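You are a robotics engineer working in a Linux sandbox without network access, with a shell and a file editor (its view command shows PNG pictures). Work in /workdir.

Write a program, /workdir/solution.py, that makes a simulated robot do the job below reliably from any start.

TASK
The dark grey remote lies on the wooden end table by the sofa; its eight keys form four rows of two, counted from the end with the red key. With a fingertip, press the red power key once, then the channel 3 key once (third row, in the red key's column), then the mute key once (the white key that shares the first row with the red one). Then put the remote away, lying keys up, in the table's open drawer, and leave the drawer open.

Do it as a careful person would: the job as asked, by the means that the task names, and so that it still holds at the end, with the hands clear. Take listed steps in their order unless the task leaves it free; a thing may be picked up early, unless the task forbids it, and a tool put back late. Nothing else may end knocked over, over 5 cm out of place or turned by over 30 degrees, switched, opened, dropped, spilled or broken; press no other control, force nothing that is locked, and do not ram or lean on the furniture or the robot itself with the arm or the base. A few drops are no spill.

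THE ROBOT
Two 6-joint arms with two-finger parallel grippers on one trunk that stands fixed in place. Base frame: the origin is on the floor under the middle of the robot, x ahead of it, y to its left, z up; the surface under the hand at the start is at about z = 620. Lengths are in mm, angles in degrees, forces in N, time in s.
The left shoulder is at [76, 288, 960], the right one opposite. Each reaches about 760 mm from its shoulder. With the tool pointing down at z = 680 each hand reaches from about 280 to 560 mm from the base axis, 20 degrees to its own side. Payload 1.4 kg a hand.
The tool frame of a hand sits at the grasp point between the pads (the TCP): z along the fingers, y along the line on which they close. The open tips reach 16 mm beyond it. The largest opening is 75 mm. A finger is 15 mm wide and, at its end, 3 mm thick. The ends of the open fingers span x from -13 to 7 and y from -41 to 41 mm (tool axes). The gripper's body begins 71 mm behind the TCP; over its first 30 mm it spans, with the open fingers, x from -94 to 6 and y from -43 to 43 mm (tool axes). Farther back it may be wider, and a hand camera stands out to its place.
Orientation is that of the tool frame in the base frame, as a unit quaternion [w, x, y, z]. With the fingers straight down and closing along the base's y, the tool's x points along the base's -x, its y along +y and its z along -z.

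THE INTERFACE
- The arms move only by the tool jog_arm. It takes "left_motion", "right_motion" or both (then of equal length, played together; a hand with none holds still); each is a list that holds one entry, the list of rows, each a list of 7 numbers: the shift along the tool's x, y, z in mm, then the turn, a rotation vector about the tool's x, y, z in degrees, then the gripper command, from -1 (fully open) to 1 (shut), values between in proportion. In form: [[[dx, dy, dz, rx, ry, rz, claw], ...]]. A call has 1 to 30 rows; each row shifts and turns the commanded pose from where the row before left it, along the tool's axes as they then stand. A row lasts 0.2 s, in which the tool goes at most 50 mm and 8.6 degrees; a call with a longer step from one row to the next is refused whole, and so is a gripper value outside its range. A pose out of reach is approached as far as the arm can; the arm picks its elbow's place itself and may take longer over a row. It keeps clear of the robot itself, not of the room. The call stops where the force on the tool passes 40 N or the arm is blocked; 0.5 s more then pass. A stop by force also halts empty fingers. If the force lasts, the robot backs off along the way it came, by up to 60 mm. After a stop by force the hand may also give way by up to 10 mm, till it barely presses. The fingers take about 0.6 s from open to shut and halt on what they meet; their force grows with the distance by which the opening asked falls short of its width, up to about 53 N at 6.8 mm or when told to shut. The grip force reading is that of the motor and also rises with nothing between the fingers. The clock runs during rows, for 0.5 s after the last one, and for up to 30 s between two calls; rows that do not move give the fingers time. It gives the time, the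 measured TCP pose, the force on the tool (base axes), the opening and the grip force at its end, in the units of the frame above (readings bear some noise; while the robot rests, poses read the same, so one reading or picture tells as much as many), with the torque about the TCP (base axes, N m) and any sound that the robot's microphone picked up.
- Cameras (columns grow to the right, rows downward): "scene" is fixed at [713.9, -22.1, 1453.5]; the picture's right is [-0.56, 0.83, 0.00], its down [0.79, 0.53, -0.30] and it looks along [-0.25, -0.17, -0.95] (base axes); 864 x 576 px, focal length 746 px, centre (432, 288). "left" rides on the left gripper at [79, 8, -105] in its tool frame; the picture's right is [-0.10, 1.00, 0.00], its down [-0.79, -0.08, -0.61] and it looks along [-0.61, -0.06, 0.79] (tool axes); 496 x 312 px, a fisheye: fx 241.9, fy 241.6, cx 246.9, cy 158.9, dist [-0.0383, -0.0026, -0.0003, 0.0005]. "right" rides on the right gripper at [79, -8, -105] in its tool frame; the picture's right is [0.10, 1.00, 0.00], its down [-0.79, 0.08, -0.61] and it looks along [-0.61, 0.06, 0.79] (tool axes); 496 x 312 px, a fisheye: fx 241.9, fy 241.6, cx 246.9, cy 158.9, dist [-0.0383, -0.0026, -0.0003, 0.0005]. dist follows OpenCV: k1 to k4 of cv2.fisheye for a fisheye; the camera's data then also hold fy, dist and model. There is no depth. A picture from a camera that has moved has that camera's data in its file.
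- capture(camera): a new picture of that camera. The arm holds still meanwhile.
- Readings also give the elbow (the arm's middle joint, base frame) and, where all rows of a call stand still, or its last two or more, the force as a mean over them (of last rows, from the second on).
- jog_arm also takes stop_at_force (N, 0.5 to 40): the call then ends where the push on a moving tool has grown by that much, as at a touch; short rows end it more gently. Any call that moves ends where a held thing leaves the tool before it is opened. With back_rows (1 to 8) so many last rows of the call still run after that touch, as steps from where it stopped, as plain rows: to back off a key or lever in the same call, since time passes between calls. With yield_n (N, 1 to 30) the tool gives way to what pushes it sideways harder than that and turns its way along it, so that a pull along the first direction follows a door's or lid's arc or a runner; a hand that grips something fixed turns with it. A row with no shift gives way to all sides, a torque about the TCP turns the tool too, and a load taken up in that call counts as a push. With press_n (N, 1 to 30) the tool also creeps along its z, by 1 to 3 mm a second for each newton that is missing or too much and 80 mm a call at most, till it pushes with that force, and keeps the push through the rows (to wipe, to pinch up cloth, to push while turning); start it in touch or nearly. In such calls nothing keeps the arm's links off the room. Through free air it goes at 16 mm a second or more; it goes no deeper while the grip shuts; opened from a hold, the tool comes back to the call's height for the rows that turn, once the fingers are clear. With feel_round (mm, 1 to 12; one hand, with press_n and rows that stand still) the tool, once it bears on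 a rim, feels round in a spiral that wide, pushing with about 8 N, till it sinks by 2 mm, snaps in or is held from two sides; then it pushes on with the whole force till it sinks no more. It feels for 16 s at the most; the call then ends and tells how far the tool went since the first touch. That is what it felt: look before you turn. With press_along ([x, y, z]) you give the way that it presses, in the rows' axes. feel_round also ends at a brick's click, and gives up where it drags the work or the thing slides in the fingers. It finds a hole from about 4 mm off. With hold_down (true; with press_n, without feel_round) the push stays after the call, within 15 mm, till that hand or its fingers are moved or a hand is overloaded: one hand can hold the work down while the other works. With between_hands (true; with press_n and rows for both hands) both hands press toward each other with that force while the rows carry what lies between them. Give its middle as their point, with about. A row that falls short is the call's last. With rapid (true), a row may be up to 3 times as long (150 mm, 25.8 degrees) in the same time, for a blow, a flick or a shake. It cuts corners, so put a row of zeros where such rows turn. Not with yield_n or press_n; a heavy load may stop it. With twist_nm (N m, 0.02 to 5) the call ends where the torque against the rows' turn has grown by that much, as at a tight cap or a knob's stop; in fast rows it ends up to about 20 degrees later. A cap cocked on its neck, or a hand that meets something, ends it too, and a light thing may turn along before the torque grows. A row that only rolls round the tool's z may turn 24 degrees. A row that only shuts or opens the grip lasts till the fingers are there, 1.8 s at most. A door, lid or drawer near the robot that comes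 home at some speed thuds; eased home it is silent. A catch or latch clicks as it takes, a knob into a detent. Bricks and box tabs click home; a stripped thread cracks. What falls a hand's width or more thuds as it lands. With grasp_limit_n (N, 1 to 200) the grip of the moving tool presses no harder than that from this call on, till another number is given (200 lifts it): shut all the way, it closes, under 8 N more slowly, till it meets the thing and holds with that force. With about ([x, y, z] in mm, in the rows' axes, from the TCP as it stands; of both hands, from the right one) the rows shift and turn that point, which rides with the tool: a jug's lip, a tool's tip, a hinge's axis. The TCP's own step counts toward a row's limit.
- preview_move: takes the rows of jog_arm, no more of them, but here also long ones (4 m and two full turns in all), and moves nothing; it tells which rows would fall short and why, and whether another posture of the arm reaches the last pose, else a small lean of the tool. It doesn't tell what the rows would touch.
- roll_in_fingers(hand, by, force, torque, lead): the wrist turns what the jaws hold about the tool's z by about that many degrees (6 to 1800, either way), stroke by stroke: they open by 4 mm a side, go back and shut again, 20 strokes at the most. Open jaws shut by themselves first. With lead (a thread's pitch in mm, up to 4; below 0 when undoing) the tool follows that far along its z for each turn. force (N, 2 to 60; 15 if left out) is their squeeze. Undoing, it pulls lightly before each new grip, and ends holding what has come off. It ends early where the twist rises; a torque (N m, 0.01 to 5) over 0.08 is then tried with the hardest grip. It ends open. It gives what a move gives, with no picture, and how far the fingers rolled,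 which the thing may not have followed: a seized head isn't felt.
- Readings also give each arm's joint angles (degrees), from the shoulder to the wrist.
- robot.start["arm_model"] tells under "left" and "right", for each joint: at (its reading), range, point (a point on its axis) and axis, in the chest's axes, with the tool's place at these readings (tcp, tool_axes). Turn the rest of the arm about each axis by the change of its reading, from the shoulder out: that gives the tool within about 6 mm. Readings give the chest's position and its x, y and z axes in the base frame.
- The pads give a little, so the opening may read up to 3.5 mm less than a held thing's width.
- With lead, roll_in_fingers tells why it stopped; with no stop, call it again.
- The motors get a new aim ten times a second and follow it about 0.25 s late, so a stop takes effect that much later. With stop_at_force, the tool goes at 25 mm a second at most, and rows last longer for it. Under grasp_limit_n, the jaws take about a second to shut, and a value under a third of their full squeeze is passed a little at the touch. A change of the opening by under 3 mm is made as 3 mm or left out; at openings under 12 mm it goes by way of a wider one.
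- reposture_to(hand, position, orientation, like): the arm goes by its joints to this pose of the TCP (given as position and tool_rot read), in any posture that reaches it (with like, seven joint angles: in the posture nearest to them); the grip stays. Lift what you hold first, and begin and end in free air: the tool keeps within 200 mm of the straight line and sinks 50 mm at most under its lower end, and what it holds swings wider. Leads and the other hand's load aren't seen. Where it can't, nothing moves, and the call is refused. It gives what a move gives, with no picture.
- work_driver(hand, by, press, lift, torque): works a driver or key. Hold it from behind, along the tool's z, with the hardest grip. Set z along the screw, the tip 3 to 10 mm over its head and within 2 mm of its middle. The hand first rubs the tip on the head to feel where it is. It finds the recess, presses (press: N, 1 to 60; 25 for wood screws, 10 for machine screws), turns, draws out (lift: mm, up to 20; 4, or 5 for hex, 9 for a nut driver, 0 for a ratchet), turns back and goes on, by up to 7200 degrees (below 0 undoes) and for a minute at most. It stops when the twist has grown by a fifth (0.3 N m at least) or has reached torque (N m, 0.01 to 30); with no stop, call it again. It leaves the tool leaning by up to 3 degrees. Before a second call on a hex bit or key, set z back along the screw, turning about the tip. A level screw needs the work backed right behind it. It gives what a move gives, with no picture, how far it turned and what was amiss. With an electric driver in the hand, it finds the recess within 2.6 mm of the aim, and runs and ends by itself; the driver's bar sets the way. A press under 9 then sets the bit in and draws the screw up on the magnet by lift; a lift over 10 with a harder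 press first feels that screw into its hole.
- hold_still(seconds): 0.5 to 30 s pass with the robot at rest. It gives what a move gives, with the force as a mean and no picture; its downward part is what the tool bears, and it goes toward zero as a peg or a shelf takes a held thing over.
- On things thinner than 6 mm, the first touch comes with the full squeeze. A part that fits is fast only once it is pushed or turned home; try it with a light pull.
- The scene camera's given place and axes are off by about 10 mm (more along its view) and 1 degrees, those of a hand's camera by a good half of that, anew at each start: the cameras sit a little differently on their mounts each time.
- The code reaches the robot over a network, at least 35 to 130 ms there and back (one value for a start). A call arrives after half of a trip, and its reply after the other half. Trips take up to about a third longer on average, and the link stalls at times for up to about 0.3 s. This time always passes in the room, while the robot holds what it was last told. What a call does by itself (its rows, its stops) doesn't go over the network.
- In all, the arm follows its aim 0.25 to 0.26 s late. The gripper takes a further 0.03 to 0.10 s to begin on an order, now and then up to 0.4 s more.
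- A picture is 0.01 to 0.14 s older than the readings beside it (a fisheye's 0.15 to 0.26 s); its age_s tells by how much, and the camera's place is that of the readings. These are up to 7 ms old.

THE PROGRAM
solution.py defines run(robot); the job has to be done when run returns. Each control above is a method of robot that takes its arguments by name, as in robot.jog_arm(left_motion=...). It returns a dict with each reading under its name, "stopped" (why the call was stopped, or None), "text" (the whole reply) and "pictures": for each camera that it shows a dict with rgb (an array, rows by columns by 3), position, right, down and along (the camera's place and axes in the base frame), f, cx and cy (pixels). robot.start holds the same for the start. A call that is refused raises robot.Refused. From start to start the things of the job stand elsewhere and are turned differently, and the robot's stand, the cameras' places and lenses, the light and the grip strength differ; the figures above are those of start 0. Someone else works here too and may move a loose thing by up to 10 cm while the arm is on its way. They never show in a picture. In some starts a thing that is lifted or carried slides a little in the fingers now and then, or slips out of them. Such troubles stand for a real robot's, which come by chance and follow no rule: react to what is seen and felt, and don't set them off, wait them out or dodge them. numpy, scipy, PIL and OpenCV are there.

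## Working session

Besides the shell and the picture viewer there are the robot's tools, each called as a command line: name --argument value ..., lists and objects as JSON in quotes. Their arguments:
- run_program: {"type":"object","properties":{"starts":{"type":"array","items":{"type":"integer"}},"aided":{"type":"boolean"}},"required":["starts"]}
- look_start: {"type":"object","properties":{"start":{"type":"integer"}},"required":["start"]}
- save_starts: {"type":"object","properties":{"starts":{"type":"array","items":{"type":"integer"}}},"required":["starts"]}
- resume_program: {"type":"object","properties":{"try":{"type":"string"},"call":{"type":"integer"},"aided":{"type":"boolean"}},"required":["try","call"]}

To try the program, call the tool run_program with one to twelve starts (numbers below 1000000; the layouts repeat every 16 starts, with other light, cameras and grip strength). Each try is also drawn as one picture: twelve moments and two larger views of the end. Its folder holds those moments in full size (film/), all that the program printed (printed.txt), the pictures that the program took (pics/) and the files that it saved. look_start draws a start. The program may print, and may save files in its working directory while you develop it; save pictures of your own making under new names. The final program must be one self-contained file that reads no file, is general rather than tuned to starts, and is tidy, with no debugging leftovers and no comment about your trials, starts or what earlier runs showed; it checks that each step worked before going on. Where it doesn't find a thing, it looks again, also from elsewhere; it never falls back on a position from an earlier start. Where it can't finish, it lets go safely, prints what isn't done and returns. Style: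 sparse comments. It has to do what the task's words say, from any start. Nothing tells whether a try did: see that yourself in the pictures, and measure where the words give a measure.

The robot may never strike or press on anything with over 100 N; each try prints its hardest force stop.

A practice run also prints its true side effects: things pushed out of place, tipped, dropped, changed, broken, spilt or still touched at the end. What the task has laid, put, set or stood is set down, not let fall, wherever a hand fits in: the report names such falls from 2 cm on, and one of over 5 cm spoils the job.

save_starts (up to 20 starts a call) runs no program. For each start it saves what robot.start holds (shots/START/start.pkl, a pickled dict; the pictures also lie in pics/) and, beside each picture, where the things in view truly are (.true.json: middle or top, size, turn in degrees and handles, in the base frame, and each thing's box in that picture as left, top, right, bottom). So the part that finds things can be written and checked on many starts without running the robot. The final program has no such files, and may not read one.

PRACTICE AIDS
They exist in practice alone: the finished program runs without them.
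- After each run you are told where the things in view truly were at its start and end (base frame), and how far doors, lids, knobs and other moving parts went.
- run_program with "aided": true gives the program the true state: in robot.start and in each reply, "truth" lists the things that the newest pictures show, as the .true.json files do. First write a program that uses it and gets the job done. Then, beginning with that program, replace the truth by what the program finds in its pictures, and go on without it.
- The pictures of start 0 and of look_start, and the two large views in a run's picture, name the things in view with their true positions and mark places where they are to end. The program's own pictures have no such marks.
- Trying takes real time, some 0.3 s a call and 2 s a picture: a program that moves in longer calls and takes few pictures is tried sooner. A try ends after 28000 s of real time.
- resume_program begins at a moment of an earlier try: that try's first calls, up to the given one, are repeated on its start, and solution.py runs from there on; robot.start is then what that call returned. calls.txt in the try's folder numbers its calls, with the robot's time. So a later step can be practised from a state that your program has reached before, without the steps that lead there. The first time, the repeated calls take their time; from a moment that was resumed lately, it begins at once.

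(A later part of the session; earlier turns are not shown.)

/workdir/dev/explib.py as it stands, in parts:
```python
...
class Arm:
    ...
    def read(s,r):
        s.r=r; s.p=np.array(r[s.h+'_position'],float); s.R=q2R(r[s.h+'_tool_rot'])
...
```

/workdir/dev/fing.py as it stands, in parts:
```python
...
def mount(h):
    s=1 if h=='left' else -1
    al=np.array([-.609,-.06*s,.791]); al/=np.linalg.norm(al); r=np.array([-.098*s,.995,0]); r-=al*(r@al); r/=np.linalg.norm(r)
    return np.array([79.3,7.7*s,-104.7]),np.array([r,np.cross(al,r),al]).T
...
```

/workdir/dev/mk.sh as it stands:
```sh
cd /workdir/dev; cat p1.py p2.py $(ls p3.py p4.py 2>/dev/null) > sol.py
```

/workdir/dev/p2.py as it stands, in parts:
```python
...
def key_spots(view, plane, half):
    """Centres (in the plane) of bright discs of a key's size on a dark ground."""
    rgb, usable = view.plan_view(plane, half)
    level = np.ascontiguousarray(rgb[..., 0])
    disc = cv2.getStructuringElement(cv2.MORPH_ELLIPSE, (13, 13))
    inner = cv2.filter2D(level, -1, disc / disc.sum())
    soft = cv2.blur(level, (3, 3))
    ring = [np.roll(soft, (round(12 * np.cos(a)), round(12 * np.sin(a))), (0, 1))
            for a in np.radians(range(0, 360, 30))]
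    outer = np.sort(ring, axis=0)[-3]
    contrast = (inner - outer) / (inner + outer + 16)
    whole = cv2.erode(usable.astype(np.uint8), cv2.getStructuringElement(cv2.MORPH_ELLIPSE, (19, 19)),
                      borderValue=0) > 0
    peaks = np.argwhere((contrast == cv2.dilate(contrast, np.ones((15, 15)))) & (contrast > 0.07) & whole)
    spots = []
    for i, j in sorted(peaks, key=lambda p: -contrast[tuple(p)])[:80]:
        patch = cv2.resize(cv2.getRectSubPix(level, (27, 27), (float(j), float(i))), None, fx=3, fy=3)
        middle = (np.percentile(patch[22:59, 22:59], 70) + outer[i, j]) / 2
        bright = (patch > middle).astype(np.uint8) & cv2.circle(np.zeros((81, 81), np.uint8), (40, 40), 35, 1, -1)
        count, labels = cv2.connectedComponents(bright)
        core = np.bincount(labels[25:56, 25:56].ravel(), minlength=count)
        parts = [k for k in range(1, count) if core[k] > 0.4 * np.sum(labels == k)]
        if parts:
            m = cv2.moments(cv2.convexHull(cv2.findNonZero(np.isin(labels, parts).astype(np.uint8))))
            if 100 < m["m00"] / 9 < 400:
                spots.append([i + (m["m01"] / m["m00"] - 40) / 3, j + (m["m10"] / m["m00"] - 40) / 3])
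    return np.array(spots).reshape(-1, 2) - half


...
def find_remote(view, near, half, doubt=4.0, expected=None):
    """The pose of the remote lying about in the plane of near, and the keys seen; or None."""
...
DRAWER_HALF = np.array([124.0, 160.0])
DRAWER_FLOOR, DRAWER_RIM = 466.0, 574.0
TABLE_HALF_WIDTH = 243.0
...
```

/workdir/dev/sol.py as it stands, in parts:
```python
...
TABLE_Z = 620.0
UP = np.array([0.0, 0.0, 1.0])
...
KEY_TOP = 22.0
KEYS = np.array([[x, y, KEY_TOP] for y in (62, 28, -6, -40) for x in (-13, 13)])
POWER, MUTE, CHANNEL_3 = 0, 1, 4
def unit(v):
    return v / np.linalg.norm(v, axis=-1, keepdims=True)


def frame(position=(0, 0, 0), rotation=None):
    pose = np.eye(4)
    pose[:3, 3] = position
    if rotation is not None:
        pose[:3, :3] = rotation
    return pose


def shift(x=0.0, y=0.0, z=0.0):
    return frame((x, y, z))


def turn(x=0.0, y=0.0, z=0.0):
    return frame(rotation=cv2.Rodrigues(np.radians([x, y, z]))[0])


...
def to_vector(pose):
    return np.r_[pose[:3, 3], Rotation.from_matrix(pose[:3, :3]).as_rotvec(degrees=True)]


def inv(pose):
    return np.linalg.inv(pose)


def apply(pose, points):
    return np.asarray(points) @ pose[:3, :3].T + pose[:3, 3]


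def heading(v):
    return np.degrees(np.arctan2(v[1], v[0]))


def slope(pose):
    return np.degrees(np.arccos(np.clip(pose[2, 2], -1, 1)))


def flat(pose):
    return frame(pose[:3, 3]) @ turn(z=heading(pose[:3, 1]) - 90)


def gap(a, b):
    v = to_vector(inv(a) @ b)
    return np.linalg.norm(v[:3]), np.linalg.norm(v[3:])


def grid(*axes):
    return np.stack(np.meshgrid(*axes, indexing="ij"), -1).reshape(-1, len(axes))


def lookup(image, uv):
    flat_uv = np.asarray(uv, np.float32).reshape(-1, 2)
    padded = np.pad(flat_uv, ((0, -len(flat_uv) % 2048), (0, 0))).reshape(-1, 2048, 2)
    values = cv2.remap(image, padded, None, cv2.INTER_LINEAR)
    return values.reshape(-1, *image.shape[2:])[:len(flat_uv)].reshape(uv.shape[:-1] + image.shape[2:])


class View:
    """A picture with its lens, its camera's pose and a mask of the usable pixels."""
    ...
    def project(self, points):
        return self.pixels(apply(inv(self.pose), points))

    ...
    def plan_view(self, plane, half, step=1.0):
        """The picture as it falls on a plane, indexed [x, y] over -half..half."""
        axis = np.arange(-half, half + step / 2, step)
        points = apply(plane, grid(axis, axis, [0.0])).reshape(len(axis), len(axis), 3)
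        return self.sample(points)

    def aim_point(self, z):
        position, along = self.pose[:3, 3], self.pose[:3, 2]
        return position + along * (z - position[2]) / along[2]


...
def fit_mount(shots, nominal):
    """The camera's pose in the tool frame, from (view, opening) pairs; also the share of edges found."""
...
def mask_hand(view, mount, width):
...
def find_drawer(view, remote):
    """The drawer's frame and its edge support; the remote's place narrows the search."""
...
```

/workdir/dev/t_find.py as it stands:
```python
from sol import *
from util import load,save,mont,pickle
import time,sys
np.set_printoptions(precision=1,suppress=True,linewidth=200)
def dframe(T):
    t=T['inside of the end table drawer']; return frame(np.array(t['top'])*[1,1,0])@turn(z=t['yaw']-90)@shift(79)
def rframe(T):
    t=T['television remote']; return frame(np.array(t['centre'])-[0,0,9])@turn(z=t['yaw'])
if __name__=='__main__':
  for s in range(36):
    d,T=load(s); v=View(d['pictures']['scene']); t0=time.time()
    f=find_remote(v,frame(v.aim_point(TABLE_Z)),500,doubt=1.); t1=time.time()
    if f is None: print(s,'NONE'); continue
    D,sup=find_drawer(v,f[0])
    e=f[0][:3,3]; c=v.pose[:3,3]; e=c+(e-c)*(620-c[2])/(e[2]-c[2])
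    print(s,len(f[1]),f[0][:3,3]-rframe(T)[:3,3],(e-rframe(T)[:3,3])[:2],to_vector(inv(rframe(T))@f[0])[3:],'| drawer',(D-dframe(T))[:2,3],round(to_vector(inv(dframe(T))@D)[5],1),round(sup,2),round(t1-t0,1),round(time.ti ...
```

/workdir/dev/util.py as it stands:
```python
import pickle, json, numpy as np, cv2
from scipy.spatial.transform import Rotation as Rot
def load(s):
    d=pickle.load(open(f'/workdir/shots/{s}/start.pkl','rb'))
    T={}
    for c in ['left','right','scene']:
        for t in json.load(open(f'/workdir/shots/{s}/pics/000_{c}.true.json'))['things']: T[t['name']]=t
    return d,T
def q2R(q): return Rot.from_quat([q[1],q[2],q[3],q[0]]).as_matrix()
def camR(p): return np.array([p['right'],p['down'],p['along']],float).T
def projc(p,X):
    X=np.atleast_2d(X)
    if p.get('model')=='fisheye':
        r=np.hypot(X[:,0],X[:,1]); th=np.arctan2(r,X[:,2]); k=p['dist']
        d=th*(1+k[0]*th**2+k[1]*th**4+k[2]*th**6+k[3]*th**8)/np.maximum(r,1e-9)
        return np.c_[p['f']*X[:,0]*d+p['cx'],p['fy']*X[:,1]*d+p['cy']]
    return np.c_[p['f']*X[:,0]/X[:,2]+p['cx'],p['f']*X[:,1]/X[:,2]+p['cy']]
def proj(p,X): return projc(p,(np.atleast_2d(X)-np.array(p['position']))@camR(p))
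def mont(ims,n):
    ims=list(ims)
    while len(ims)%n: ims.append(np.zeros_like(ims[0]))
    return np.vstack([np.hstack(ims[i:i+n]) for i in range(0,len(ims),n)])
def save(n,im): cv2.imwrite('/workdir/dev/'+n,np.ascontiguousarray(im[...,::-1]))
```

View /workdir/dev/h.jpg

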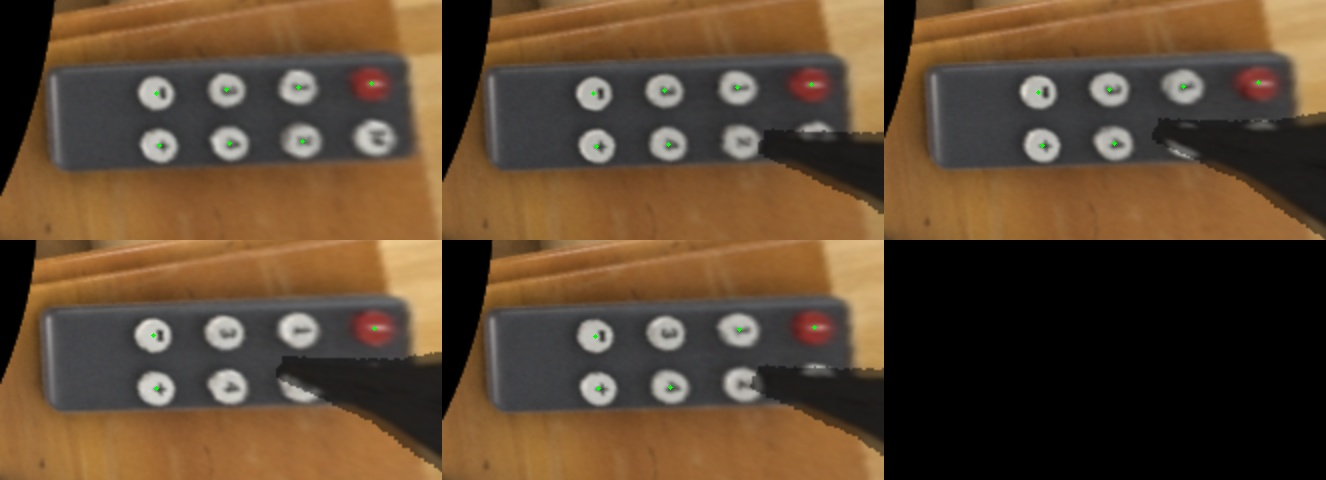

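```bash
cd /workdir/dev; python3 - <<'EOF'
s=open('p2.py').read()
s=s.replace('''        count, labels = cv2.connectedComponents(bright)
        core = np.bincount(labels[25:56, 25:56].ravel(), minlength=count)
        parts = [k for k in range(1, count) if core[k] > 0.4 * np.sum(labels == k)]
''','''        _, labels, _, centres = cv2.connectedComponentsWithStats(bright)
        parts = [k for k, c in enumerate(centres) if k and np.hypot(*(c - 40)) < 21]
''')
open('p2.py','w').write(s)
EOF
cat > p3.py <<'EOF'


# ---------------------------------------------------------------- arm geometry

BASES = {"left": np.array([59.0, 300.0, 960.0]), "right": np.array([59.0, -300.0, 960.0])}
SHOULDER, UPPER_ARM, FOREARM, WRIST, ELBOW_BEND = 20.0, 264.0, 252.2, 73.7, 13.8
WRIST_TO_TCP = np.array([43.0, 0.0, 166.7])
# Joints: base, shoulder, elbow, wrist pitch, wrist yaw, roll. The elbow is kept well short of straight.
JOINT_LOW = np.array([-120, -30, 38, -80, -70, -110])
JOINT_HIGH = np.array([120, 112, 165, 82, 70, 110])
TOOL_DOWN = turn(y=180)
FINGERTIP = np.array([4.0, 0.0, 15.5])


def forward(hand, q):
    pose = frame(BASES[hand]) @ turn(z=q[0]) @ shift(SHOULDER) @ turn(y=q[1]) @ shift(z=UPPER_ARM)
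    pose = pose @ turn(y=q[2] - ELBOW_BEND) @ shift(z=FOREARM) @ turn(y=q[3] + ELBOW_BEND) @ shift(z=WRIST)
    return pose @ turn(x=q[4]) @ turn(z=q[5]) @ frame(WRIST_TO_TCP)


def inverse(hand, poses):
    """Joint angles for a stack of tool poses, and the wrist's centre, link direction and motor axis."""
    rot = poses[:, :3, :3]
    centre = poses[:, :3, 3] - rot @ WRIST_TO_TCP
    local = centre - BASES[hand]
    yaw = np.arctan2(local[:, 1], local[:, 0])
    radial = np.c_[np.cos(yaw), np.sin(yaw), 0 * yaw]
    sideways = np.cross(UP, radial)
    pitch = np.arctan2((rot[:, :, 2] * radial).sum(1), rot[:, 2, 2]) % (2 * np.pi)
    link = np.sin(pitch)[:, None] * radial + np.cos(pitch)[:, None] * UP
    axis = np.cross(sideways, link)
    side = -np.arcsin(np.clip((rot[:, :, 2] * sideways).sum(1), -1, 1))
    roll = np.arctan2(-(rot[:, :, 1] * axis).sum(1), (rot[:, :, 0] * axis).sum(1))
    wrist = local - SHOULDER * radial - WRIST * link
    r, z = (wrist * radial).sum(1), wrist[:, 2]
    bend = np.arccos(np.clip((r * r + z * z - UPPER_ARM ** 2 - FOREARM ** 2) / (2 * UPPER_ARM * FOREARM), -1, 1))
    shoulder = np.arctan2(r, z) - np.arctan2(FOREARM * np.sin(bend), UPPER_ARM + FOREARM * np.cos(bend))
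    elbow = bend + np.radians(ELBOW_BEND)
    return np.degrees(np.c_[yaw, shoulder, elbow, pitch - shoulder - elbow, side, roll]), centre, link, axis


def joints_of(hand, pose):
    return inverse(hand, pose[None])[0][0]


def carry_points(poses, points):
    return np.einsum("nij,kj->nki", poses[:, :3, :3], points) + poses[:, None, :3, 3]


def hand_spheres(width):
    """Spheres (x, y, z, radius) in tool axes round the hand, its camera and all of the fingers but their ends."""
    y = width / 2
    paired = [[-8, y + 5, -25, 14], [-2, y + 12, -58, 14], [-35, y + 10, -58, 14],
              [-10, max(30, y + 10), -88, 17], [-78, max(30, y + 10), -88, 17]]
    single = [[88, 0, -115, 23], [40, 0, -122, 12], [-43, 0, -130, 34], [-43, 0, -167, 36]]
    return np.vstack([paired, np.array(paired) * [1, -1, 1, 1], single])


# ---------------------------------------------------------------- surroundings

class Room:
    """Furniture and the things on the table as upright prisms: a top height and a map of distances."""
    HALF, STEP = 900.0, 4.0

    def __init__(self, drawer, view):
        self.drawer = drawer
        axis = np.arange(-self.HALF, self.HALF + 1, self.STEP)
        x, y = np.meshgrid(axis, abs(axis), indexing="ij")
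        table = (x < -DRAWER_HALF[0]) & (y < TABLE_HALF_WIDTH)
        inside = (abs(x) <= DRAWER_HALF[0]) & (y < DRAWER_HALF[1])
        walls = ~inside & (abs(x - 10) < DRAWER_HALF[0] + 10) & (y < DRAWER_HALF[1] + 10)
        self.table = self.distances(table)
        self.brink = self.distances(~(table | inside))
        self.prisms = [(TABLE_Z, self.table), (DRAWER_RIM, self.distances(walls))]
        self.prisms += [(top, self.distances(area)) for top, area in self.things(view, table) if area.any()]

    def distances(self, area):
        return cv2.distanceTransform((~area).astype(np.uint8), cv2.DIST_L2, 5) * np.float32(self.STEP)

    def things(self, view, table):
        """The tissue box by its blue print, the tissue over its middle, and the plant by its leaves."""
        axis = np.arange(-self.HALF, self.HALF + 1, self.STEP)

        def pixels_at(z):
            return view.project(apply(self.drawer, grid(axis, axis, [z]))).reshape(*table.shape, 2)

        def footprint(mask, z):
            return lookup(mask.astype(np.float32), pixels_at(z)) > 0.5

        def outline(points):
            mask = np.zeros(view.usable.shape, np.uint8)
            if len(points) > 30:
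                cv2.fillConvexPoly(mask, cv2.convexHull(np.round(points).astype(np.int32)), 1)
            return mask > 0

        r, g, b = np.moveaxis(cv2.GaussianBlur(view.rgb, (0, 0), 1.2) + 8, -1, 0)
        on_table = outline(np.clip(pixels_at(TABLE_Z)[table], -2000, 3000))
        blue = outline(np.argwhere(on_table & (b > 1.7 * r) & (b > g) & (b > 70))[:, ::-1])
        box = footprint(blue, TABLE_Z) & footprint(blue, TABLE_Z + 70)
        box = self.distances(box) <= 8
        leaves = on_table & (g > 1.2 * r) & (g > 1.4 * b)
        return [(TABLE_Z + 70, box), (TABLE_Z + 190, self.distances(~box) > 36),
                (TABLE_Z + 210, footprint(leaves, TABLE_Z + 140))]

    def at(self, distances, points):
        local = apply(inv(self.drawer), points)[..., 1::-1]
        return lookup(distances, np.clip(local + self.HALF, 0, 2 * self.HALF) / self.STEP)

    def clearance(self, points, prisms=slice(None)):
        z = points[..., 2]
        gaps = [np.hypot(self.at(d, points), np.maximum(z - top, 0)) for top, d in self.prisms[prisms]]
        trunk = np.hypot(points[..., 0], points[..., 1]) - 90
        shoulders = np.hypot(np.maximum(points[..., 0] - 140, 0), np.maximum(abs(z - 890) - 45, 0))
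        return np.min(gaps + [z - DRAWER_FLOOR + 60, trunk, shoulders], axis=0)

    def cost(self, hand, poses, width, lowest=0.0):
        """The strain and crowding of each tool pose; infinite if out of reach or touching something."""
        q, centre, link, axis = inverse(hand, poses)
        spheres = hand_spheres(width)
        wrist = [centre - 45 * axis, centre - 75 * axis, centre - 45 * (axis + link), centre - WRIST * link]
        points = np.concatenate([carry_points(poses, spheres[:, :3]), np.stack(wrist, 1)], 1)
        radii = np.r_[spheres[:, 3], 32, 34, 35, 48]
        gaps = self.clearance(points) - radii
        gaps[:, [0, 5]] += 14
        headroom = (points[..., 2] - radii - lowest)[:, 10].reshape(-1, 1)
        free = np.c_[gaps, headroom].min(1)
        margin = np.minimum(q - JOINT_LOW, JOINT_HIGH - q)
        strain = (np.maximum(1 - margin / [15, 15, 25, 15, 15, 15], 0) ** 2).sum(1)
        cost = 3 * strain + 6 * np.maximum(1 - free / 40, 0) ** 2
        return np.where((margin.min(1) > 0) & (free > 4), cost, np.inf)


# ---------------------------------------------------------------- planning

def between(a, b, step=30.0, swing=6.0):
    """Poses along the straight way from a to b, without a."""
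    move, spin = b[:3, 3] - a[:3, 3], to_vector(inv(a) @ b)[3:]
    n = int(max(1, np.ceil(np.linalg.norm(move) / step), np.ceil(np.linalg.norm(spin) / swing)))
    return [frame(t * move) @ a @ turn(*(t * spin)) for t in np.arange(1, n + 1) / n]


def joint_path(hand, a, b):
    qa, qb = joints_of(hand, a), joints_of(hand, b)
    for n in itertools.count(2):
        poses = [forward(hand, q) for q in np.linspace(qa, qb, n)]
        if all(np.all(np.less(gap(p, q), (36, 7))) for p, q in zip(poses, poses[1:])):
            return poses[1:]


def tip_at(point, attitude):
    return frame(point) @ attitude @ frame(-FINGERTIP)


def look_pose(remote, attitude, distance=75.0):
    middle = apply(remote, KEYS.mean(0))
    return tip_at(middle + distance * unit(UP - attitude[:3, 2]), attitude)


def keys_in_sight(tools, remote, mount, shut):
    """How many keys the hand's camera has in clear view from each tool pose."""
    keys = carry_points(inv(tools), apply(remote, KEYS))
    x, y, z = np.moveaxis(apply(inv(mount), keys), -1, 0)
    seen = (abs(np.arctan2(y, z)) < np.radians(32)) & (abs(np.arctan2(x, z)) < np.radians(45))
    eye = mount[:3, 3]
    crossing = eye + (keys - eye) * ((7.5 - eye[0]) / np.minimum(keys[..., 0] - eye[0], -1))[..., None]
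    behind = 26 - crossing[..., 2]
    across = abs(crossing[..., 1]) if shut else abs(abs(crossing[..., 1]) - 42)
    return np.sum(seen & ~((behind > 0) & (across < 8 + 0.28 * behind)), axis=1)


def plan_press(room, hand, mount, remote):
    """Cost and attitude of the tool for pressing the three keys."""
    bearing = heading(remote[:3, 3] - BASES[hand])
    options = grid(np.arange(0, 51, 5.0), [-20, 0, 20], np.arange(-105, 106, 15.0))
    attitudes = np.array([turn(z=bearing + aside) @ turn(y=-lean) @ turn(z=roll - aside) @ TOOL_DOWN
                          for lean, aside, roll in options])
    cost = (options[:, 0] / 28) ** 2 + (options[:, 1] / 40) ** 2 + (options[:, 2] / 120) ** 2
    cost += 12 * np.maximum(attitudes[:, 2, 0] + 0.1, 0)
    lowest = TABLE_Z + KEY_TOP
    cost += room.cost(hand, np.array([look_pose(remote, a) for a in attitudes]), 0, lowest) / 3
    for key in apply(remote, KEYS[[POWER, CHANNEL_3, MUTE]]):
        down = frame(key) @ attitudes @ frame(-FINGERTIP)
        cost += room.cost(hand, down, 0, lowest) / 3 + room.cost(hand, shift(z=30) @ down, 0, lowest) / 9
        cost += 0.5 * np.maximum(5 - keys_in_sight(shift(z=6) @ down, remote, mount, True), 0) ** 2
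    return cost.min(), attitudes[cost.argmin()]


def grip_pose(along, facing, pitch, lean):
    """The tool's pose in the remote's frame, fingertips just clear of what it lies on."""
    height = 4 + 6 * abs(np.sin(np.radians(pitch))) + 30 * abs(np.sin(np.radians(lean)))
    return shift(0, along, height) @ turn(y=lean) @ turn(x=pitch) @ turn(z=facing) @ TOOL_DOWN @ shift(-1, 0, -15.5)


REMOTE_RIM = np.vstack([grid([-28, 28], np.linspace(-90, 90, 5), [0.0]), [[0, 90, 0], [0, -90, 0]]])
DRAWER_SPOTS = np.array([shift(x, y, DRAWER_FLOOR) @ turn(z=yaw) for x, y, yaw in
                         grid(np.arange(-45, 76, 15.0), np.arange(-75, 76, 15.0), np.arange(0, 360, 15.0))])
WALL_GAPS = (DRAWER_HALF - abs(carry_points(DRAWER_SPOTS, REMOTE_RIM)[..., :2])).min(axis=(1, 2))


def place_options(room, hand, grip):
    """Poses for the held remote on the drawer's floor and their costs, best first."""
    roomy = WALL_GAPS > 18
    spots = room.drawer @ DRAWER_SPOTS[roomy]
    cost = 6 * np.maximum(1 - WALL_GAPS[roomy] / 60, 0) ** 2 + room.cost(hand, spots @ grip, 70, DRAWER_FLOOR)
    cost += room.cost(hand, shift(z=TABLE_Z + 40 - DRAWER_FLOOR) @ spots @ grip, 56) / 3
    order = np.argsort(cost)[:np.sum(np.isfinite(cost))]
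    return spots[order], cost[order]


def plan_carry(room, hand, grip, start):
    """Cost, the remote's way (low, and over table or drawer) from start to above its place, and that place."""
    spots, costs = place_options(room, hand, grip)
    if not len(spots):
        return np.inf, None, None
    costs = costs + np.array([gap(start, s)[1] / 120 for s in spots[:400]] + [9] * len(spots[400:]))
    best = np.inf, None, None
    in_drawer = start[2, 3] < DRAWER_RIM
    for i, height in itertools.product(np.argsort(costs)[:24:4], (30, 55, 95)):
        lifted, over = (shift(z=TABLE_Z + height - p[2, 3]) @ p for p in (flat(start), spots[i]))
        a, b = (apply(inv(room.drawer), p[:3, 3]) for p in (lifted, over))
        brink = frame(apply(room.drawer, [-DRAWER_HALF[0] - 15, np.clip(a[1], -70, 70), b[2]]), over[:3, :3])
        for corners in ([lifted, over], [lifted, brink, over])[:1 if in_drawer else 2]:
            way = np.array([lifted] + [p for c, d in zip(corners, corners[1:]) for p in between(c, d, 20, 6)])
            rim = carry_points(way, REMOTE_RIM)
            free = room.clearance(rim, slice(2, None)).min() if len(room.prisms) > 2 else 40
            near_drawer = apply(inv(room.drawer), way[:, :3, 3])[:, 0] > -DRAWER_HALF[0] - 10
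            inward = room.at(room.brink, way[near_drawer, :3, 3]).min(initial=100)
            cost = costs[i] + room.cost(hand, way @ grip, 56).max() / 3 + height / 60 + len(way) / 40
            cost += 6 * max(1 - free / 25, 0) ** 2 + 3 * max(1 - inward / 80, 0) ** 2
            if cost < best[0] and free > 3:
                best = cost, way, spots[i]
    return best


def grip_options(room, hand, remote):
    """Grips on the lying remote and their costs, best first."""
    options = grid(np.arange(-45, 46, 15.0), [-90, 90], np.arange(-40, 41, 5.0), np.arange(-12, 13, 4.0))
    grips = np.array([grip_pose(*o) for o in options])
    cost = (options[:, 0] / 30) ** 2 + (options[:, 2] / 25) ** 2 + (options[:, 3] / 6) ** 2
    cost += room.cost(hand, remote @ grips, 75, remote[2, 3] + KEY_TOP)
    cost += room.cost(hand, shift(z=70) @ remote @ grips, 75) / 3
    order = np.argsort(cost)[:np.sum(np.isfinite(cost))]
    return grips[order], cost[order]


def plan_grip(room, hand, remote):
    """Cost and grip, in the remote's frame, by which the remote can be taken and laid in the drawer."""
    best = np.inf, None
    for tried, (grip, cost) in enumerate(zip(*grip_options(room, hand, remote))):
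        if cost >= best[0] or tried >= (12 if np.isfinite(best[0]) else 60):
            break
        total = cost + plan_carry(room, hand, grip, remote)[0]
        if total < best[0]:
            best = total, grip
    return best
EOF
sh mk.sh; cat > t_plan.py <<'EOF'
from t_find import *
def tool(r,h):
    q=r[h+'_tool_rot']; return frame(r[h+'_position'],Rotation.from_quat(q[1:]+q[:1]).as_matrix())
if __name__=='__main__':
  ims=[]
  for s in range(16):
    d,T=load(s); v=View(d['pictures']['scene']); R=rframe(T); f=find_remote(v,frame(v.aim_point(TABLE_Z)),500,doubt=1.)
    v.pose=R@inv(flat(f[0]))@v.pose
    room=Room(dframe(T),v); t0=time.time()
    for h in BASES:
        M=inv(tool(d,h))@View(d['pictures'][h]).pose
        c,a=plan_press(room,h,M,R); g,G=plan_grip(room,h,R)
        o=f'{s} {h[0]} D{np.linalg.norm((R[:3,3]-BASES[h])[:2]):.0f} press {c:.1f}'
        if c<99: o+=f' q{joints_of(h,tip_at(apply(R,KEYS[0]),a))[2:].round()} tilt {180-slope(a):.0f}'
        if g<99:
            cc,way,spot=plan_carry(room,h,G,R); sp=inv(room.drawer)@spot
            o+=f' | grip {g:.1f} at {G[1,3]:.0f} pitch {np.degrees(np.arcsin(G[2,0])):.0f} lean {np.degrees(np.arcsin(G[2,1])):.0f} q{joints_of(h,R@G)[2:].round()} carry {cc:.1f} h{way[0][2,3]-620:.0f} n{len(way)} spot {sp[:2,3]} {heading(sp[:3,1]):.0f}'
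        if c<99 or g<99: print(o,f'{time.time()-t0:.1f}s')
    im,_=v.plan_view(room.drawer@shift(z=620),900,4); im=im.astype(np.uint8).copy()
    for (top,dd),col in zip(room.prisms,[(0,0,0),(0,0,0),(255,0,0),(255,255,0),(255,0,255)]):
        im[(dd>0)&(dd<5)]=col
    ims.append(cv2.resize(im[50:270,145:305],None,fx=1.3,fy=1.3))
  save('h.jpg',mont(ims,8))
EOF
python3 t_plan.py
```

```text
0 r D607 press 2.3 q[76. -1. -4. 10.] tilt 35 | grip 11.7 at -21 pitch -40 lean -8 q[ 47.   8. -13. -28.] carry 1.8 h55 n15 spot [-30. -15.] 90 1.2s
1 l D450 press 0.8 q[ 62.  31.  -5. -31.] tilt 15 | grip 1.5 at -2 pitch -10 lean 0 q[79. 24.  5. 28.] carry 0.9 h30 n11 spot [ 0. 15.] 90 1.0s
1 r D620 press 2.6 q[52.  5. -7. 37.] tilt 40 1.2s
2 l D582 press 2.7 q[56.  1. -2. 73.] tilt 40 | grip 4.0 at -7 pitch -30 lean 0 q[57. 14. -2. -3.] carry 2.1 h30 n19 spot [ 0. 15.] 120 1.1s
3 r D571 press 1.1 q[66. 16.  2. 34.] tilt 25 | grip 7.9 at 1 pitch -0 lean -12 q[ 44.  40.  -1. -95.] carry 1.7 h30 n14 spot [-15.  -0.] -75 1.3s
4 l D435 press 0.3 q[ 91.  13.  -1. -35.] tilt 15 | grip 0.9 at -1 pitch -0 lean 0 q[ 83.  30.  -0. -82.] carry 0.9 h30 n12 spot [15.  0.] 90 1.2s
5 l D370 press 0.5 q[130.  -7.   1. -53.] tilt 10 | grip 1.3 at 0 pitch -5 lean -0 q[99. 16.  1.  7.] carry 1.3 h30 n16 spot [ 0. -0.] -60 1.2s
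6 r D593 press 5.5 q[49.  7. 11. 68.] tilt 40 | grip 5.5 at -22 pitch -30 lean 4 q[52. 21. 17. 39.] carry 2.5 h30 n15 spot [-15. -30.] -120 1.2s
7 r D548 press 1.5 q[54. 17. -3. -5.] tilt 30 | grip 4.4 at -4 pitch -20 lean 8 q[55. 32. 16. 69.] carry 1.6 h30 n14 spot [  0. -15.] -120 0.9s
8 l D669 press 7.0 q[ 59. -14. -10. -94.] tilt 50 0.1s
8 r D546 press 1.6 q[62. 11. -1. 74.] tilt 30 | grip 2.1 at -6 pitch -25 lean 0 q[ 63.  17.  -9. -19.] carry 1.1 h30 n12 spot [  0. -15.] -120 1.2s
9 l D282 press 0.5 q[146. -19.  -3.  30.] tilt 10 | grip 6.7 at 0 pitch -5 lean -4 q[126.  -2.   3. -10.] carry 6.3 h30 n18 spot [  0. -60.] -30 0.3s
9 r D672 press 5.0 q[ 69. -10. -12. -52.] tilt 45 0.5s
10 l D289 press 0.1 q[131.  -7.  -2.   1.] tilt 10 | grip 6.4 at 0 pitch -5 lean -4 q[129.  -6.  -2. -56.] carry 5.9 h30 n18 spot [  0. -60.] -30 0.4s
10 r D670 press 3.9 q[ 81. -18.  13.  83.] tilt 45 | grip 14.9 at 54 pitch -40 lean 4 q[53.  3. -3.  3.] carry 5.6 h30 n16 spot [-30. -30.] -90 1.1s
11 l D376 press 0.2 q[113.   5.  -2.   5.] tilt 10 | grip 1.6 at 0 pitch -5 lean -0 q[ 99.  17.  -3. -42.] carry 1.5 h30 n14 spot [0. 0.] -60 1.2s
12 l D426 press 0.3 q[84. 17. -2. -7.] tilt 15 | grip 1.2 at 2 pitch 5 lean -0 q[79. 34. -5. 68.] carry 0.8 h30 n11 spot [ 0. -0.] 75 1.2s
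13 r D600 press 3.3 q[ 51.  -3.   3. -72.] tilt 45 | grip 4.8 at -22 pitch -30 lean 0 q[51. 18. 10. 18.] carry 2.1 h30 n15 spot [-15. -30.] -120 1.1s
14 l D290 press 0.1 q[128.  -5.  -2. -12.] tilt 10 | grip 9.2 at -2 pitch 5 lean 0 q[121.   7.   4. -64.] carry 9.2 h30 n16 spot [  0. -75.] -15 0.3s
14 r D631 press 2.4 q[81. -7. -4. 69.] tilt 35 | grip 9.4 at 38 pitch -35 lean -0 q[57.  8. -3. -4.] carry 4.7 h30 n17 spot [ 0. 30.] -60 1.2s
15 l D384 press 0.5 q[89. 19. -1. 57.] tilt 10 | grip 7.7 at 1 pitch -0 lean -4 q[87. 28.  4. -1.] carry 7.3 h30 n22 spot [  0. -75.] 165 0.4s
15 r D653 press 10.6 q[40. -2. 12. 80.] tilt 50 0.5s
```

View /workdir/dev/h.jpg

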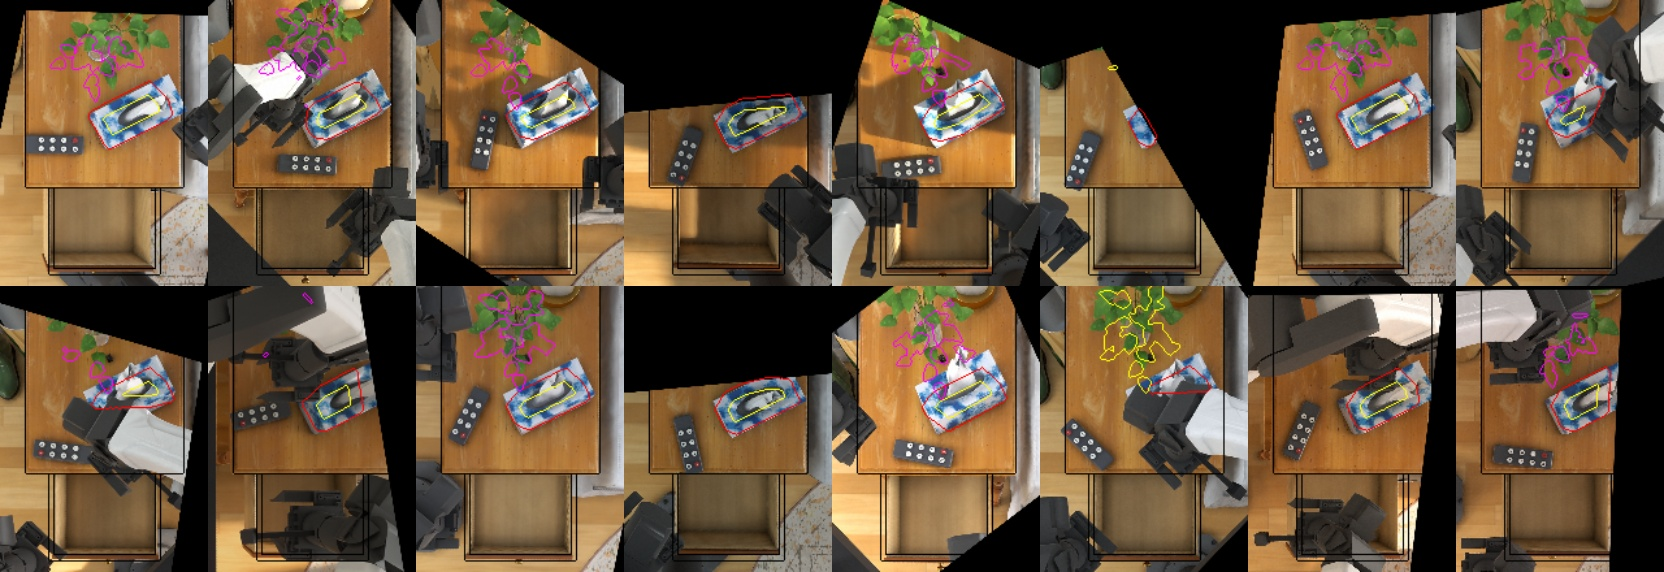

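```bash
cd /workdir/dev; cat > p4.py <<'EOF'


# ---------------------------------------------------------------- moving

class GiveUp(Exception):
    pass


class Arm:
    """One arm: aim is the pose last commanded, pose the one last read."""

    def __init__(self, robot, hand):
        self.robot, self.hand, self.claw = robot, hand, -1.0
        self.read(robot.start)
        self.aim = self.pose
        picture = View(robot.start["pictures"][hand])
        self.mount = inv(self.pose) @ picture.pose
        self.shots = [(picture, self.width)]
        self.calibrated = False

    def read(self, reply):
        w, x, y, z = reply[f"{self.hand}_tool_rot"]
        self.pose = frame(reply[f"{self.hand}_position"], Rotation.from_quat([x, y, z, w]).as_matrix())
        self.width = reply[f"{self.hand}_width"]
        self.reply = reply

    def rows(self, poses):
        steps = [to_vector(inv(a) @ b) for a, b in zip([self.aim] + list(poses), poses)]
        return [[*map(float, step), self.claw] for step in steps]

    def follow(self, poses, **options):
        """Go through the poses; returns why the move stopped early, or None."""
        for i in range(0, len(poses), 30):
            part = poses[i:i + 30]
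            reply = self.robot.jog_arm(**{f"{self.hand}_motion": [self.rows(part)]}, **options)
            self.read(reply)
            self.aim = self.pose if reply["stopped"] or "out of reach" in reply["text"] else part[-1]
            if reply["stopped"]:
                return reply["stopped"]
        return None

    def go(self, pose, step=30.0, **options):
        return self.follow(between(self.aim, pose, step), **options)

    def set_opening(self, width):
        self.claw = float(1 - width / 37.5)
        self.follow([self.aim] * 3)

    def view(self):
        view = View(self.robot.capture(camera=self.hand)["pictures"][self.hand], self.pose @ self.mount)
        mask_hand(view, self.mount, self.width)
        return view

    def calibrate(self):
        """Shut the hand and learn from its fingers where the camera sits."""
        self.set_opening(0)
        self.shots.append((self.view(), self.width))
        mount, share = fit_mount(self.shots, self.mount)
        if share > 0.55:
            self.mount, self.calibrated = mount, True

    def tip(self):
        return apply(self.pose, FINGERTIP)
EOF
sh mk.sh; cat > e3.py <<'EOF'
import pickle
LOG=[]; OUT=open('out.txt','w')
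np.set_printoptions(precision=1,suppress=True,linewidth=200)
def say(*a): print(*a,file=OUT,flush=True)
def extra(r): return [l for l in r['text'].split('\n') if not l.startswith(('left_','right_','time','chest','left joints','right joints'))]
def park(arms):
    for a in arms.values():
        q=joints_of(a.hand,a.aim); s=1 if a.hand=='left' else -1
        m=forward(a.hand,[q[0],-10,115,72,0,0]); e=forward(a.hand,[85*s,-10,115,72,0,0])
        a.follow(joint_path(a.hand,a.aim,m)+joint_path(a.hand,m,e))
def run(robot):
    arms={h:Arm(robot,h) for h in BASES}; park(arms)
    v=View(robot.capture(camera='scene')['pictures']['scene']); R=flat(find_remote(v,frame(v.aim_point(TABLE_Z)),500,doubt=1.)[0]); R[2,3]=TABLE_Z
    D,_=find_drawer(v,R); room=Room(D,v)
    h=min(arms,key=lambda h:plan_press(room,h,arms[h].mount,R)[0]); a=arms[h]; att=plan_press(room,h,a.mount,R)[1]
    L=look_pose(R,att); hi=shift(z=80)@L; m=forward(h,[joints_of(h,hi)[0],-10,115,72,0,0])
    a.follow(joint_path(h,a.aim,m)+joint_path(h,m,hi)+between(hi,L)); a.calibrate(); say(a.calibrated)
    R=find_remote(a.view(),R,200)[0]; say(R[:3,3])
    def look():
        nonlocal R
        f=find_remote(a.view(),R,130,doubt=1.,expected=R)
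        if f: R=f[0]
        else: say('lost')
    def state():
        r=robot.capture(camera=h); f=None
        v=View(r['pictures'][h],a.pose@a.mount); mask_hand(v,a.mount,0); f=find_remote(v,R,130,doubt=1.,expected=R)
        t=r['truth']; t=t if isinstance(t,list) else t['things']
        return {x['name'][7:-4]:x['now'] for x in t if 'key' in x['name'] and abs(x['now'])>.05},(apply(inv(f[0]),a.tip())-KEYS[key] if f else None)
    for n,key in enumerate((POWER,CHANNEL_3,MUTE)):
        off=np.zeros(3)
        for i in range(6):
            p=apply(R,KEYS[key])+off
            if i==0: a.go(tip_at(p+UP*35,att))
            a.follow(between(a.aim,tip_at(p+UP*24,att))+between(tip_at(p+UP*24,att),tip_at(p+UP*5,att),7))
            look(); miss=apply(R,KEYS[key])+UP*6-a.tip(); say('servo',key,miss)
            if np.hypot(*miss[:2])<1.5 and abs(miss[2])<3: break
            off=apply(a.aim,FINGERTIP)+miss-apply(R,KEYS[key])-UP*5
        top=a.aim
        if n==0:
            for k in range(10):
                a.go(shift(z=-2.5)@a.aim); say(' down',apply(inv(R),a.tip())-KEYS[key],(a.pose-a.aim)[:3,3],a.reply[h+'_ft_force'],a.reply['stopped'],extra(a.reply),state())
            a.go(shift(z=25)@top); say(' up',extra(a.reply))
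        elif n==1:
            P=between(a.aim,shift(z=-32)@a.aim,2); P+=between(P[-1],shift(z=45)@P[-1],15)
            s=a.follow(P,stop_at_force=7,back_rows=3); say(' stroke',s,a.reply['text'],apply(inv(R),a.tip())-KEYS[key])
        else:
            P=between(a.aim,shift(z=-20)@a.aim,4); P+=[P[-1]]; P+=between(P[-1],shift(z=45)@P[-1],15)
            s=a.follow(P); say(' plain',s,extra(a.reply),apply(inv(R),a.tip())-KEYS[key])
EOF
cat sol.py e3.py > ../solution.py
```

```text
(no output)
```

run_program --starts '[12]' --aided true

```text
start 12: the program ran to its end; ended at 57 s after 53 calls; force stops 0; side effects: none; picture: runs/005_start12/film.png
truly, at the start (base frame, mm): remote power key middle [507.0, 395.0, 641.0], slid to -0.0 (shut 0.0, open 2.0); remote channel three key middle [469.0, 451.0, 641.0], slid to -0.0 (shut 0.0, open 2.0); remote mute key middle [486.0, 381.0, 641.0], slid to -0.0 (shut 0.0, open 2.0); television remote middle [462.0, 439.0, 629.0], turned -146.0 degrees; inside of the end table drawer top [417.0, 339.0, 466.0], turned -45.0 degrees; remote next key middle [429.0, 465.0, 641.0], slid to -0.0 (shut 0.0, open 2.0); remote channel four key middle [448.0, 437.0, 641.0], slid to -0.0 (shut 0.0, open 2.0); remote back key middle [450.0, 480.0, 641.0], slid to -0.0 (shut 0.0, open 2.0); remote channel two key middle [467.0, 409.0, 641.0], slid to -0.0 (shut 0.0, open 2.0); remote channel one key middle [488.0, 423.0, 641.0], slid to -0.0 (shut 0.0, open 2.0); paper tissue middle [665.0, 474.0, 736.0], turned -18.0 degrees; end table drawer middle [375.0, 297.0, 501.0], slid to 310.0 (shut 0.0, open 315.0); tissue box middle [665.0, 474.0, 655.0], turned -18.0 degrees
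truly, at the end (base frame, mm): remote power key middle [520.0, 399.0, 641.0], slid to -0.0 (shut 0.0, open 2.0); remote channel three key middle [480.0, 454.0, 641.0], slid to -0.0 (shut 0.0, open 2.0); remote mute key middle [499.0, 383.0, 641.0], slid to -0.0 (shut 0.0, open 2.0); television remote middle [473.0, 441.0, 629.0], turned -144.0 degrees; inside of the end table drawer top [417.0, 339.0, 466.0], turned -45.0 degrees; remote channel two key middle [479.0, 411.0, 641.0], slid to -0.0 (shut 0.0, open 2.0); remote channel one key middle [500.0, 426.0, 641.0], slid to -0.0 (shut 0.0, open 2.0); remote channel four key middle [459.0, 438.0, 641.0], slid to -0.0 (shut 0.0, open 2.0); remote next key middle [439.0, 466.0, 641.0], slid to -0.0 (shut 0.0, open 2.0); remote back key middle [460.0, 481.0, 641.0], slid to -0.0 (shut 0.0, open 2.0); tissue box middle [665.0, 474.0, 655.0], turned -18.0 degrees; paper tissue middle [665.0, 474.0, 736.0], turned -18.0 degrees; end table drawer middle [375.0, 297.0, 501.0], slid to 310.0 (shut 0.0, open 315.0); jet brooch middle [711.0, 611.0, 628.0], turned -105.0 degrees; cutting jar middle [735.0, 686.0, 673.0], turned -135.0 degrees; rooted pothos cutting middle [735.0, 686.0, 727.0], turned -135.0 degrees
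truly, parts that move: remote power key slides from 0 (shut) to 2 (open) mm: -0 at the start, -0 to 2 on the way, -0 at the end; remote channel three key slides from 0 (shut) to 2 (open) mm: -0 at the start, -0 to -0 on the way, -0 at the end; remote mute key slides from 0 (shut) to 2 (open) mm: -0 at the start, -0 to -0 on the way, -0 at the end; remote next key slides from 0 (shut) to 2 (open) mm: -0 at the start, -0 to -0 on the way, -0 at the end; remote channel four key slides from 0 (shut) to 2 (open) mm: -0 at the start, -0 to -0 on the way, -0 at the end; remote back key slides from 0 (shut) to 2 (open) mm: -0 at the start, -0 to -0 on the way, -0 at the end; remote channel two key slides from 0 (shut) to 2 (open) mm: -0 at the start, -0 to -0 on the way, -0 at the end; remote channel one key slides from 0 (shut) to 2 (open) mm: -0 at the start, -0 to -0 on the way, -0 at the end
```

```bash
cd /workdir; cat $(ls -d runs/*|tail -1)/out.txt
```

```text
True
[461.  434.  615.9]
servo 0 [ 1.2  2.  -3.3]
servo 0 [-2.8  1.3 -2. ]
servo 0 [0.2 2.  1.6]
servo 0 [ 0.3  2.  -1. ]
servo 0 [0.2 0.2 0.4]
 down [ 0.8 -0.2  3. ] [ 0.2 -3.   5.1] [-4.4, -1.5, 1.8] None [] ({'power': 0.6}, array([0.9, 0. , 3. ]))
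 down [ 0.9 -0.1  1.9] [ 0.2 -3.1  6.5] [-8.1, -2.9, 4.4] None ['heard: click'] ({'power': 1.3}, array([0.8, 0. , 2.7]))
 down [ 0.6 -0.3  1.4] [ 0.3 -2.8  8.5] [-4.5, -1.6, 4.6] None [] ({'power': 1.9}, array([0.9, 0. , 1.9]))
 down [ 0.  -0.   1.3] [ 0.9 -2.7 10.9] [-6.0, -1.4, 5.3] None [] ({'power': 2.0}, array([1. , 0.1, 1.7]))
 down [-0.8  0.3  1.1] [ 1.7 -2.5 13.2] [-5.7, -2.3, 6.4] None [] ({'power': 2.0}, array([0.8, 0.1, 1.6]))
 down [-2.2  0.7  1.1] [ 3.1 -2.1 15.7] [-5.7, -1.5, 7.7] None [] ({'power': 2.0}, array([0.5, 0.1, 1.4]))
 down [-3.   1.   0.9] [ 3.9 -1.8 17.9] [-6.3, -2.8, 9.1] None [] ({'power': 2.0}, array([0.5, 0.1, 1.5]))
 down [-3.9  2.1  0.8] [ 5.3 -2.2 20.3] [-4.4, -1.2, 9.7] None [] ({'power': 2.0}, array([0.5, 0.1, 1.4]))
 down [-4.7  1.5  0.8] [ 5.6 -1.2 22.8] [-3.9, -1.6, 10.1] None [] ({'power': 2.0}, array([0.6, 0.1, 1.4]))
 down [-6.   2.5  0.5] [ 7.2 -1.3 25. ] [-6.3, -2.3, 12.3] None [] ({'power': 2.0}, array([0.6, 0.1, 1.5]))
 up []
servo 4 [ 4.9 -0.1 -1.3]
servo 4 [-0.5 -2.2 -2.2]
servo 4 [-0.6 -0.6  0.2]
 stroke None time: 49.8
left_position: [473.9, 450.5, 696.2]
left_tool_rot: [0.129, -0.158, 0.979, 0.023]
left_ft_force: [4.3, 1.3, -2.6]
left_moment: [0.04, -0.06, 0.0]
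left_width: 0.0
left_finger_force: 36.8
left_joint angles: [-19.8, 54.9, 0.0, 91.9, 18.2, 89.9, -1.5]
left_elbow: [281.9, 380.0, 1112.0]
right_position: [77.0, -493.7, 973.4]
right_tool_rot: [0.019, 0.675, 0.737, -0.02]
right_ft_force: [1.1, 1.5, -0.1]
right_moment: [-0.01, 0.0, -0.04]
right_width: 75.1
right_finger_force: 0.0
right_joint angles: [-84.8, -10.2, 0.0, 114.8, 72.3, 90.2, 0.1]
right_elbow: [57.9, -272.9, 1219.9]
left joints allow a turn about the tool's z of: [120.0, -120.0]
a touch in row 5; it went on from row 17
chest position: [-0.0, -0.2, 960.1]
chest axes: [[1.0, 0.0, 0.0], [0.0, 1.0, 0.0], [0.0, 0.0, 1.0]]
heard: click [ 0.3  0.7 41.4]
servo 1 [ -1.8  -0.2 -37.4]
servo 1 [ 0.3  1.3 -0.9]
 plain None ['heard: click'] [ 1.8  2.1 23.8]
```

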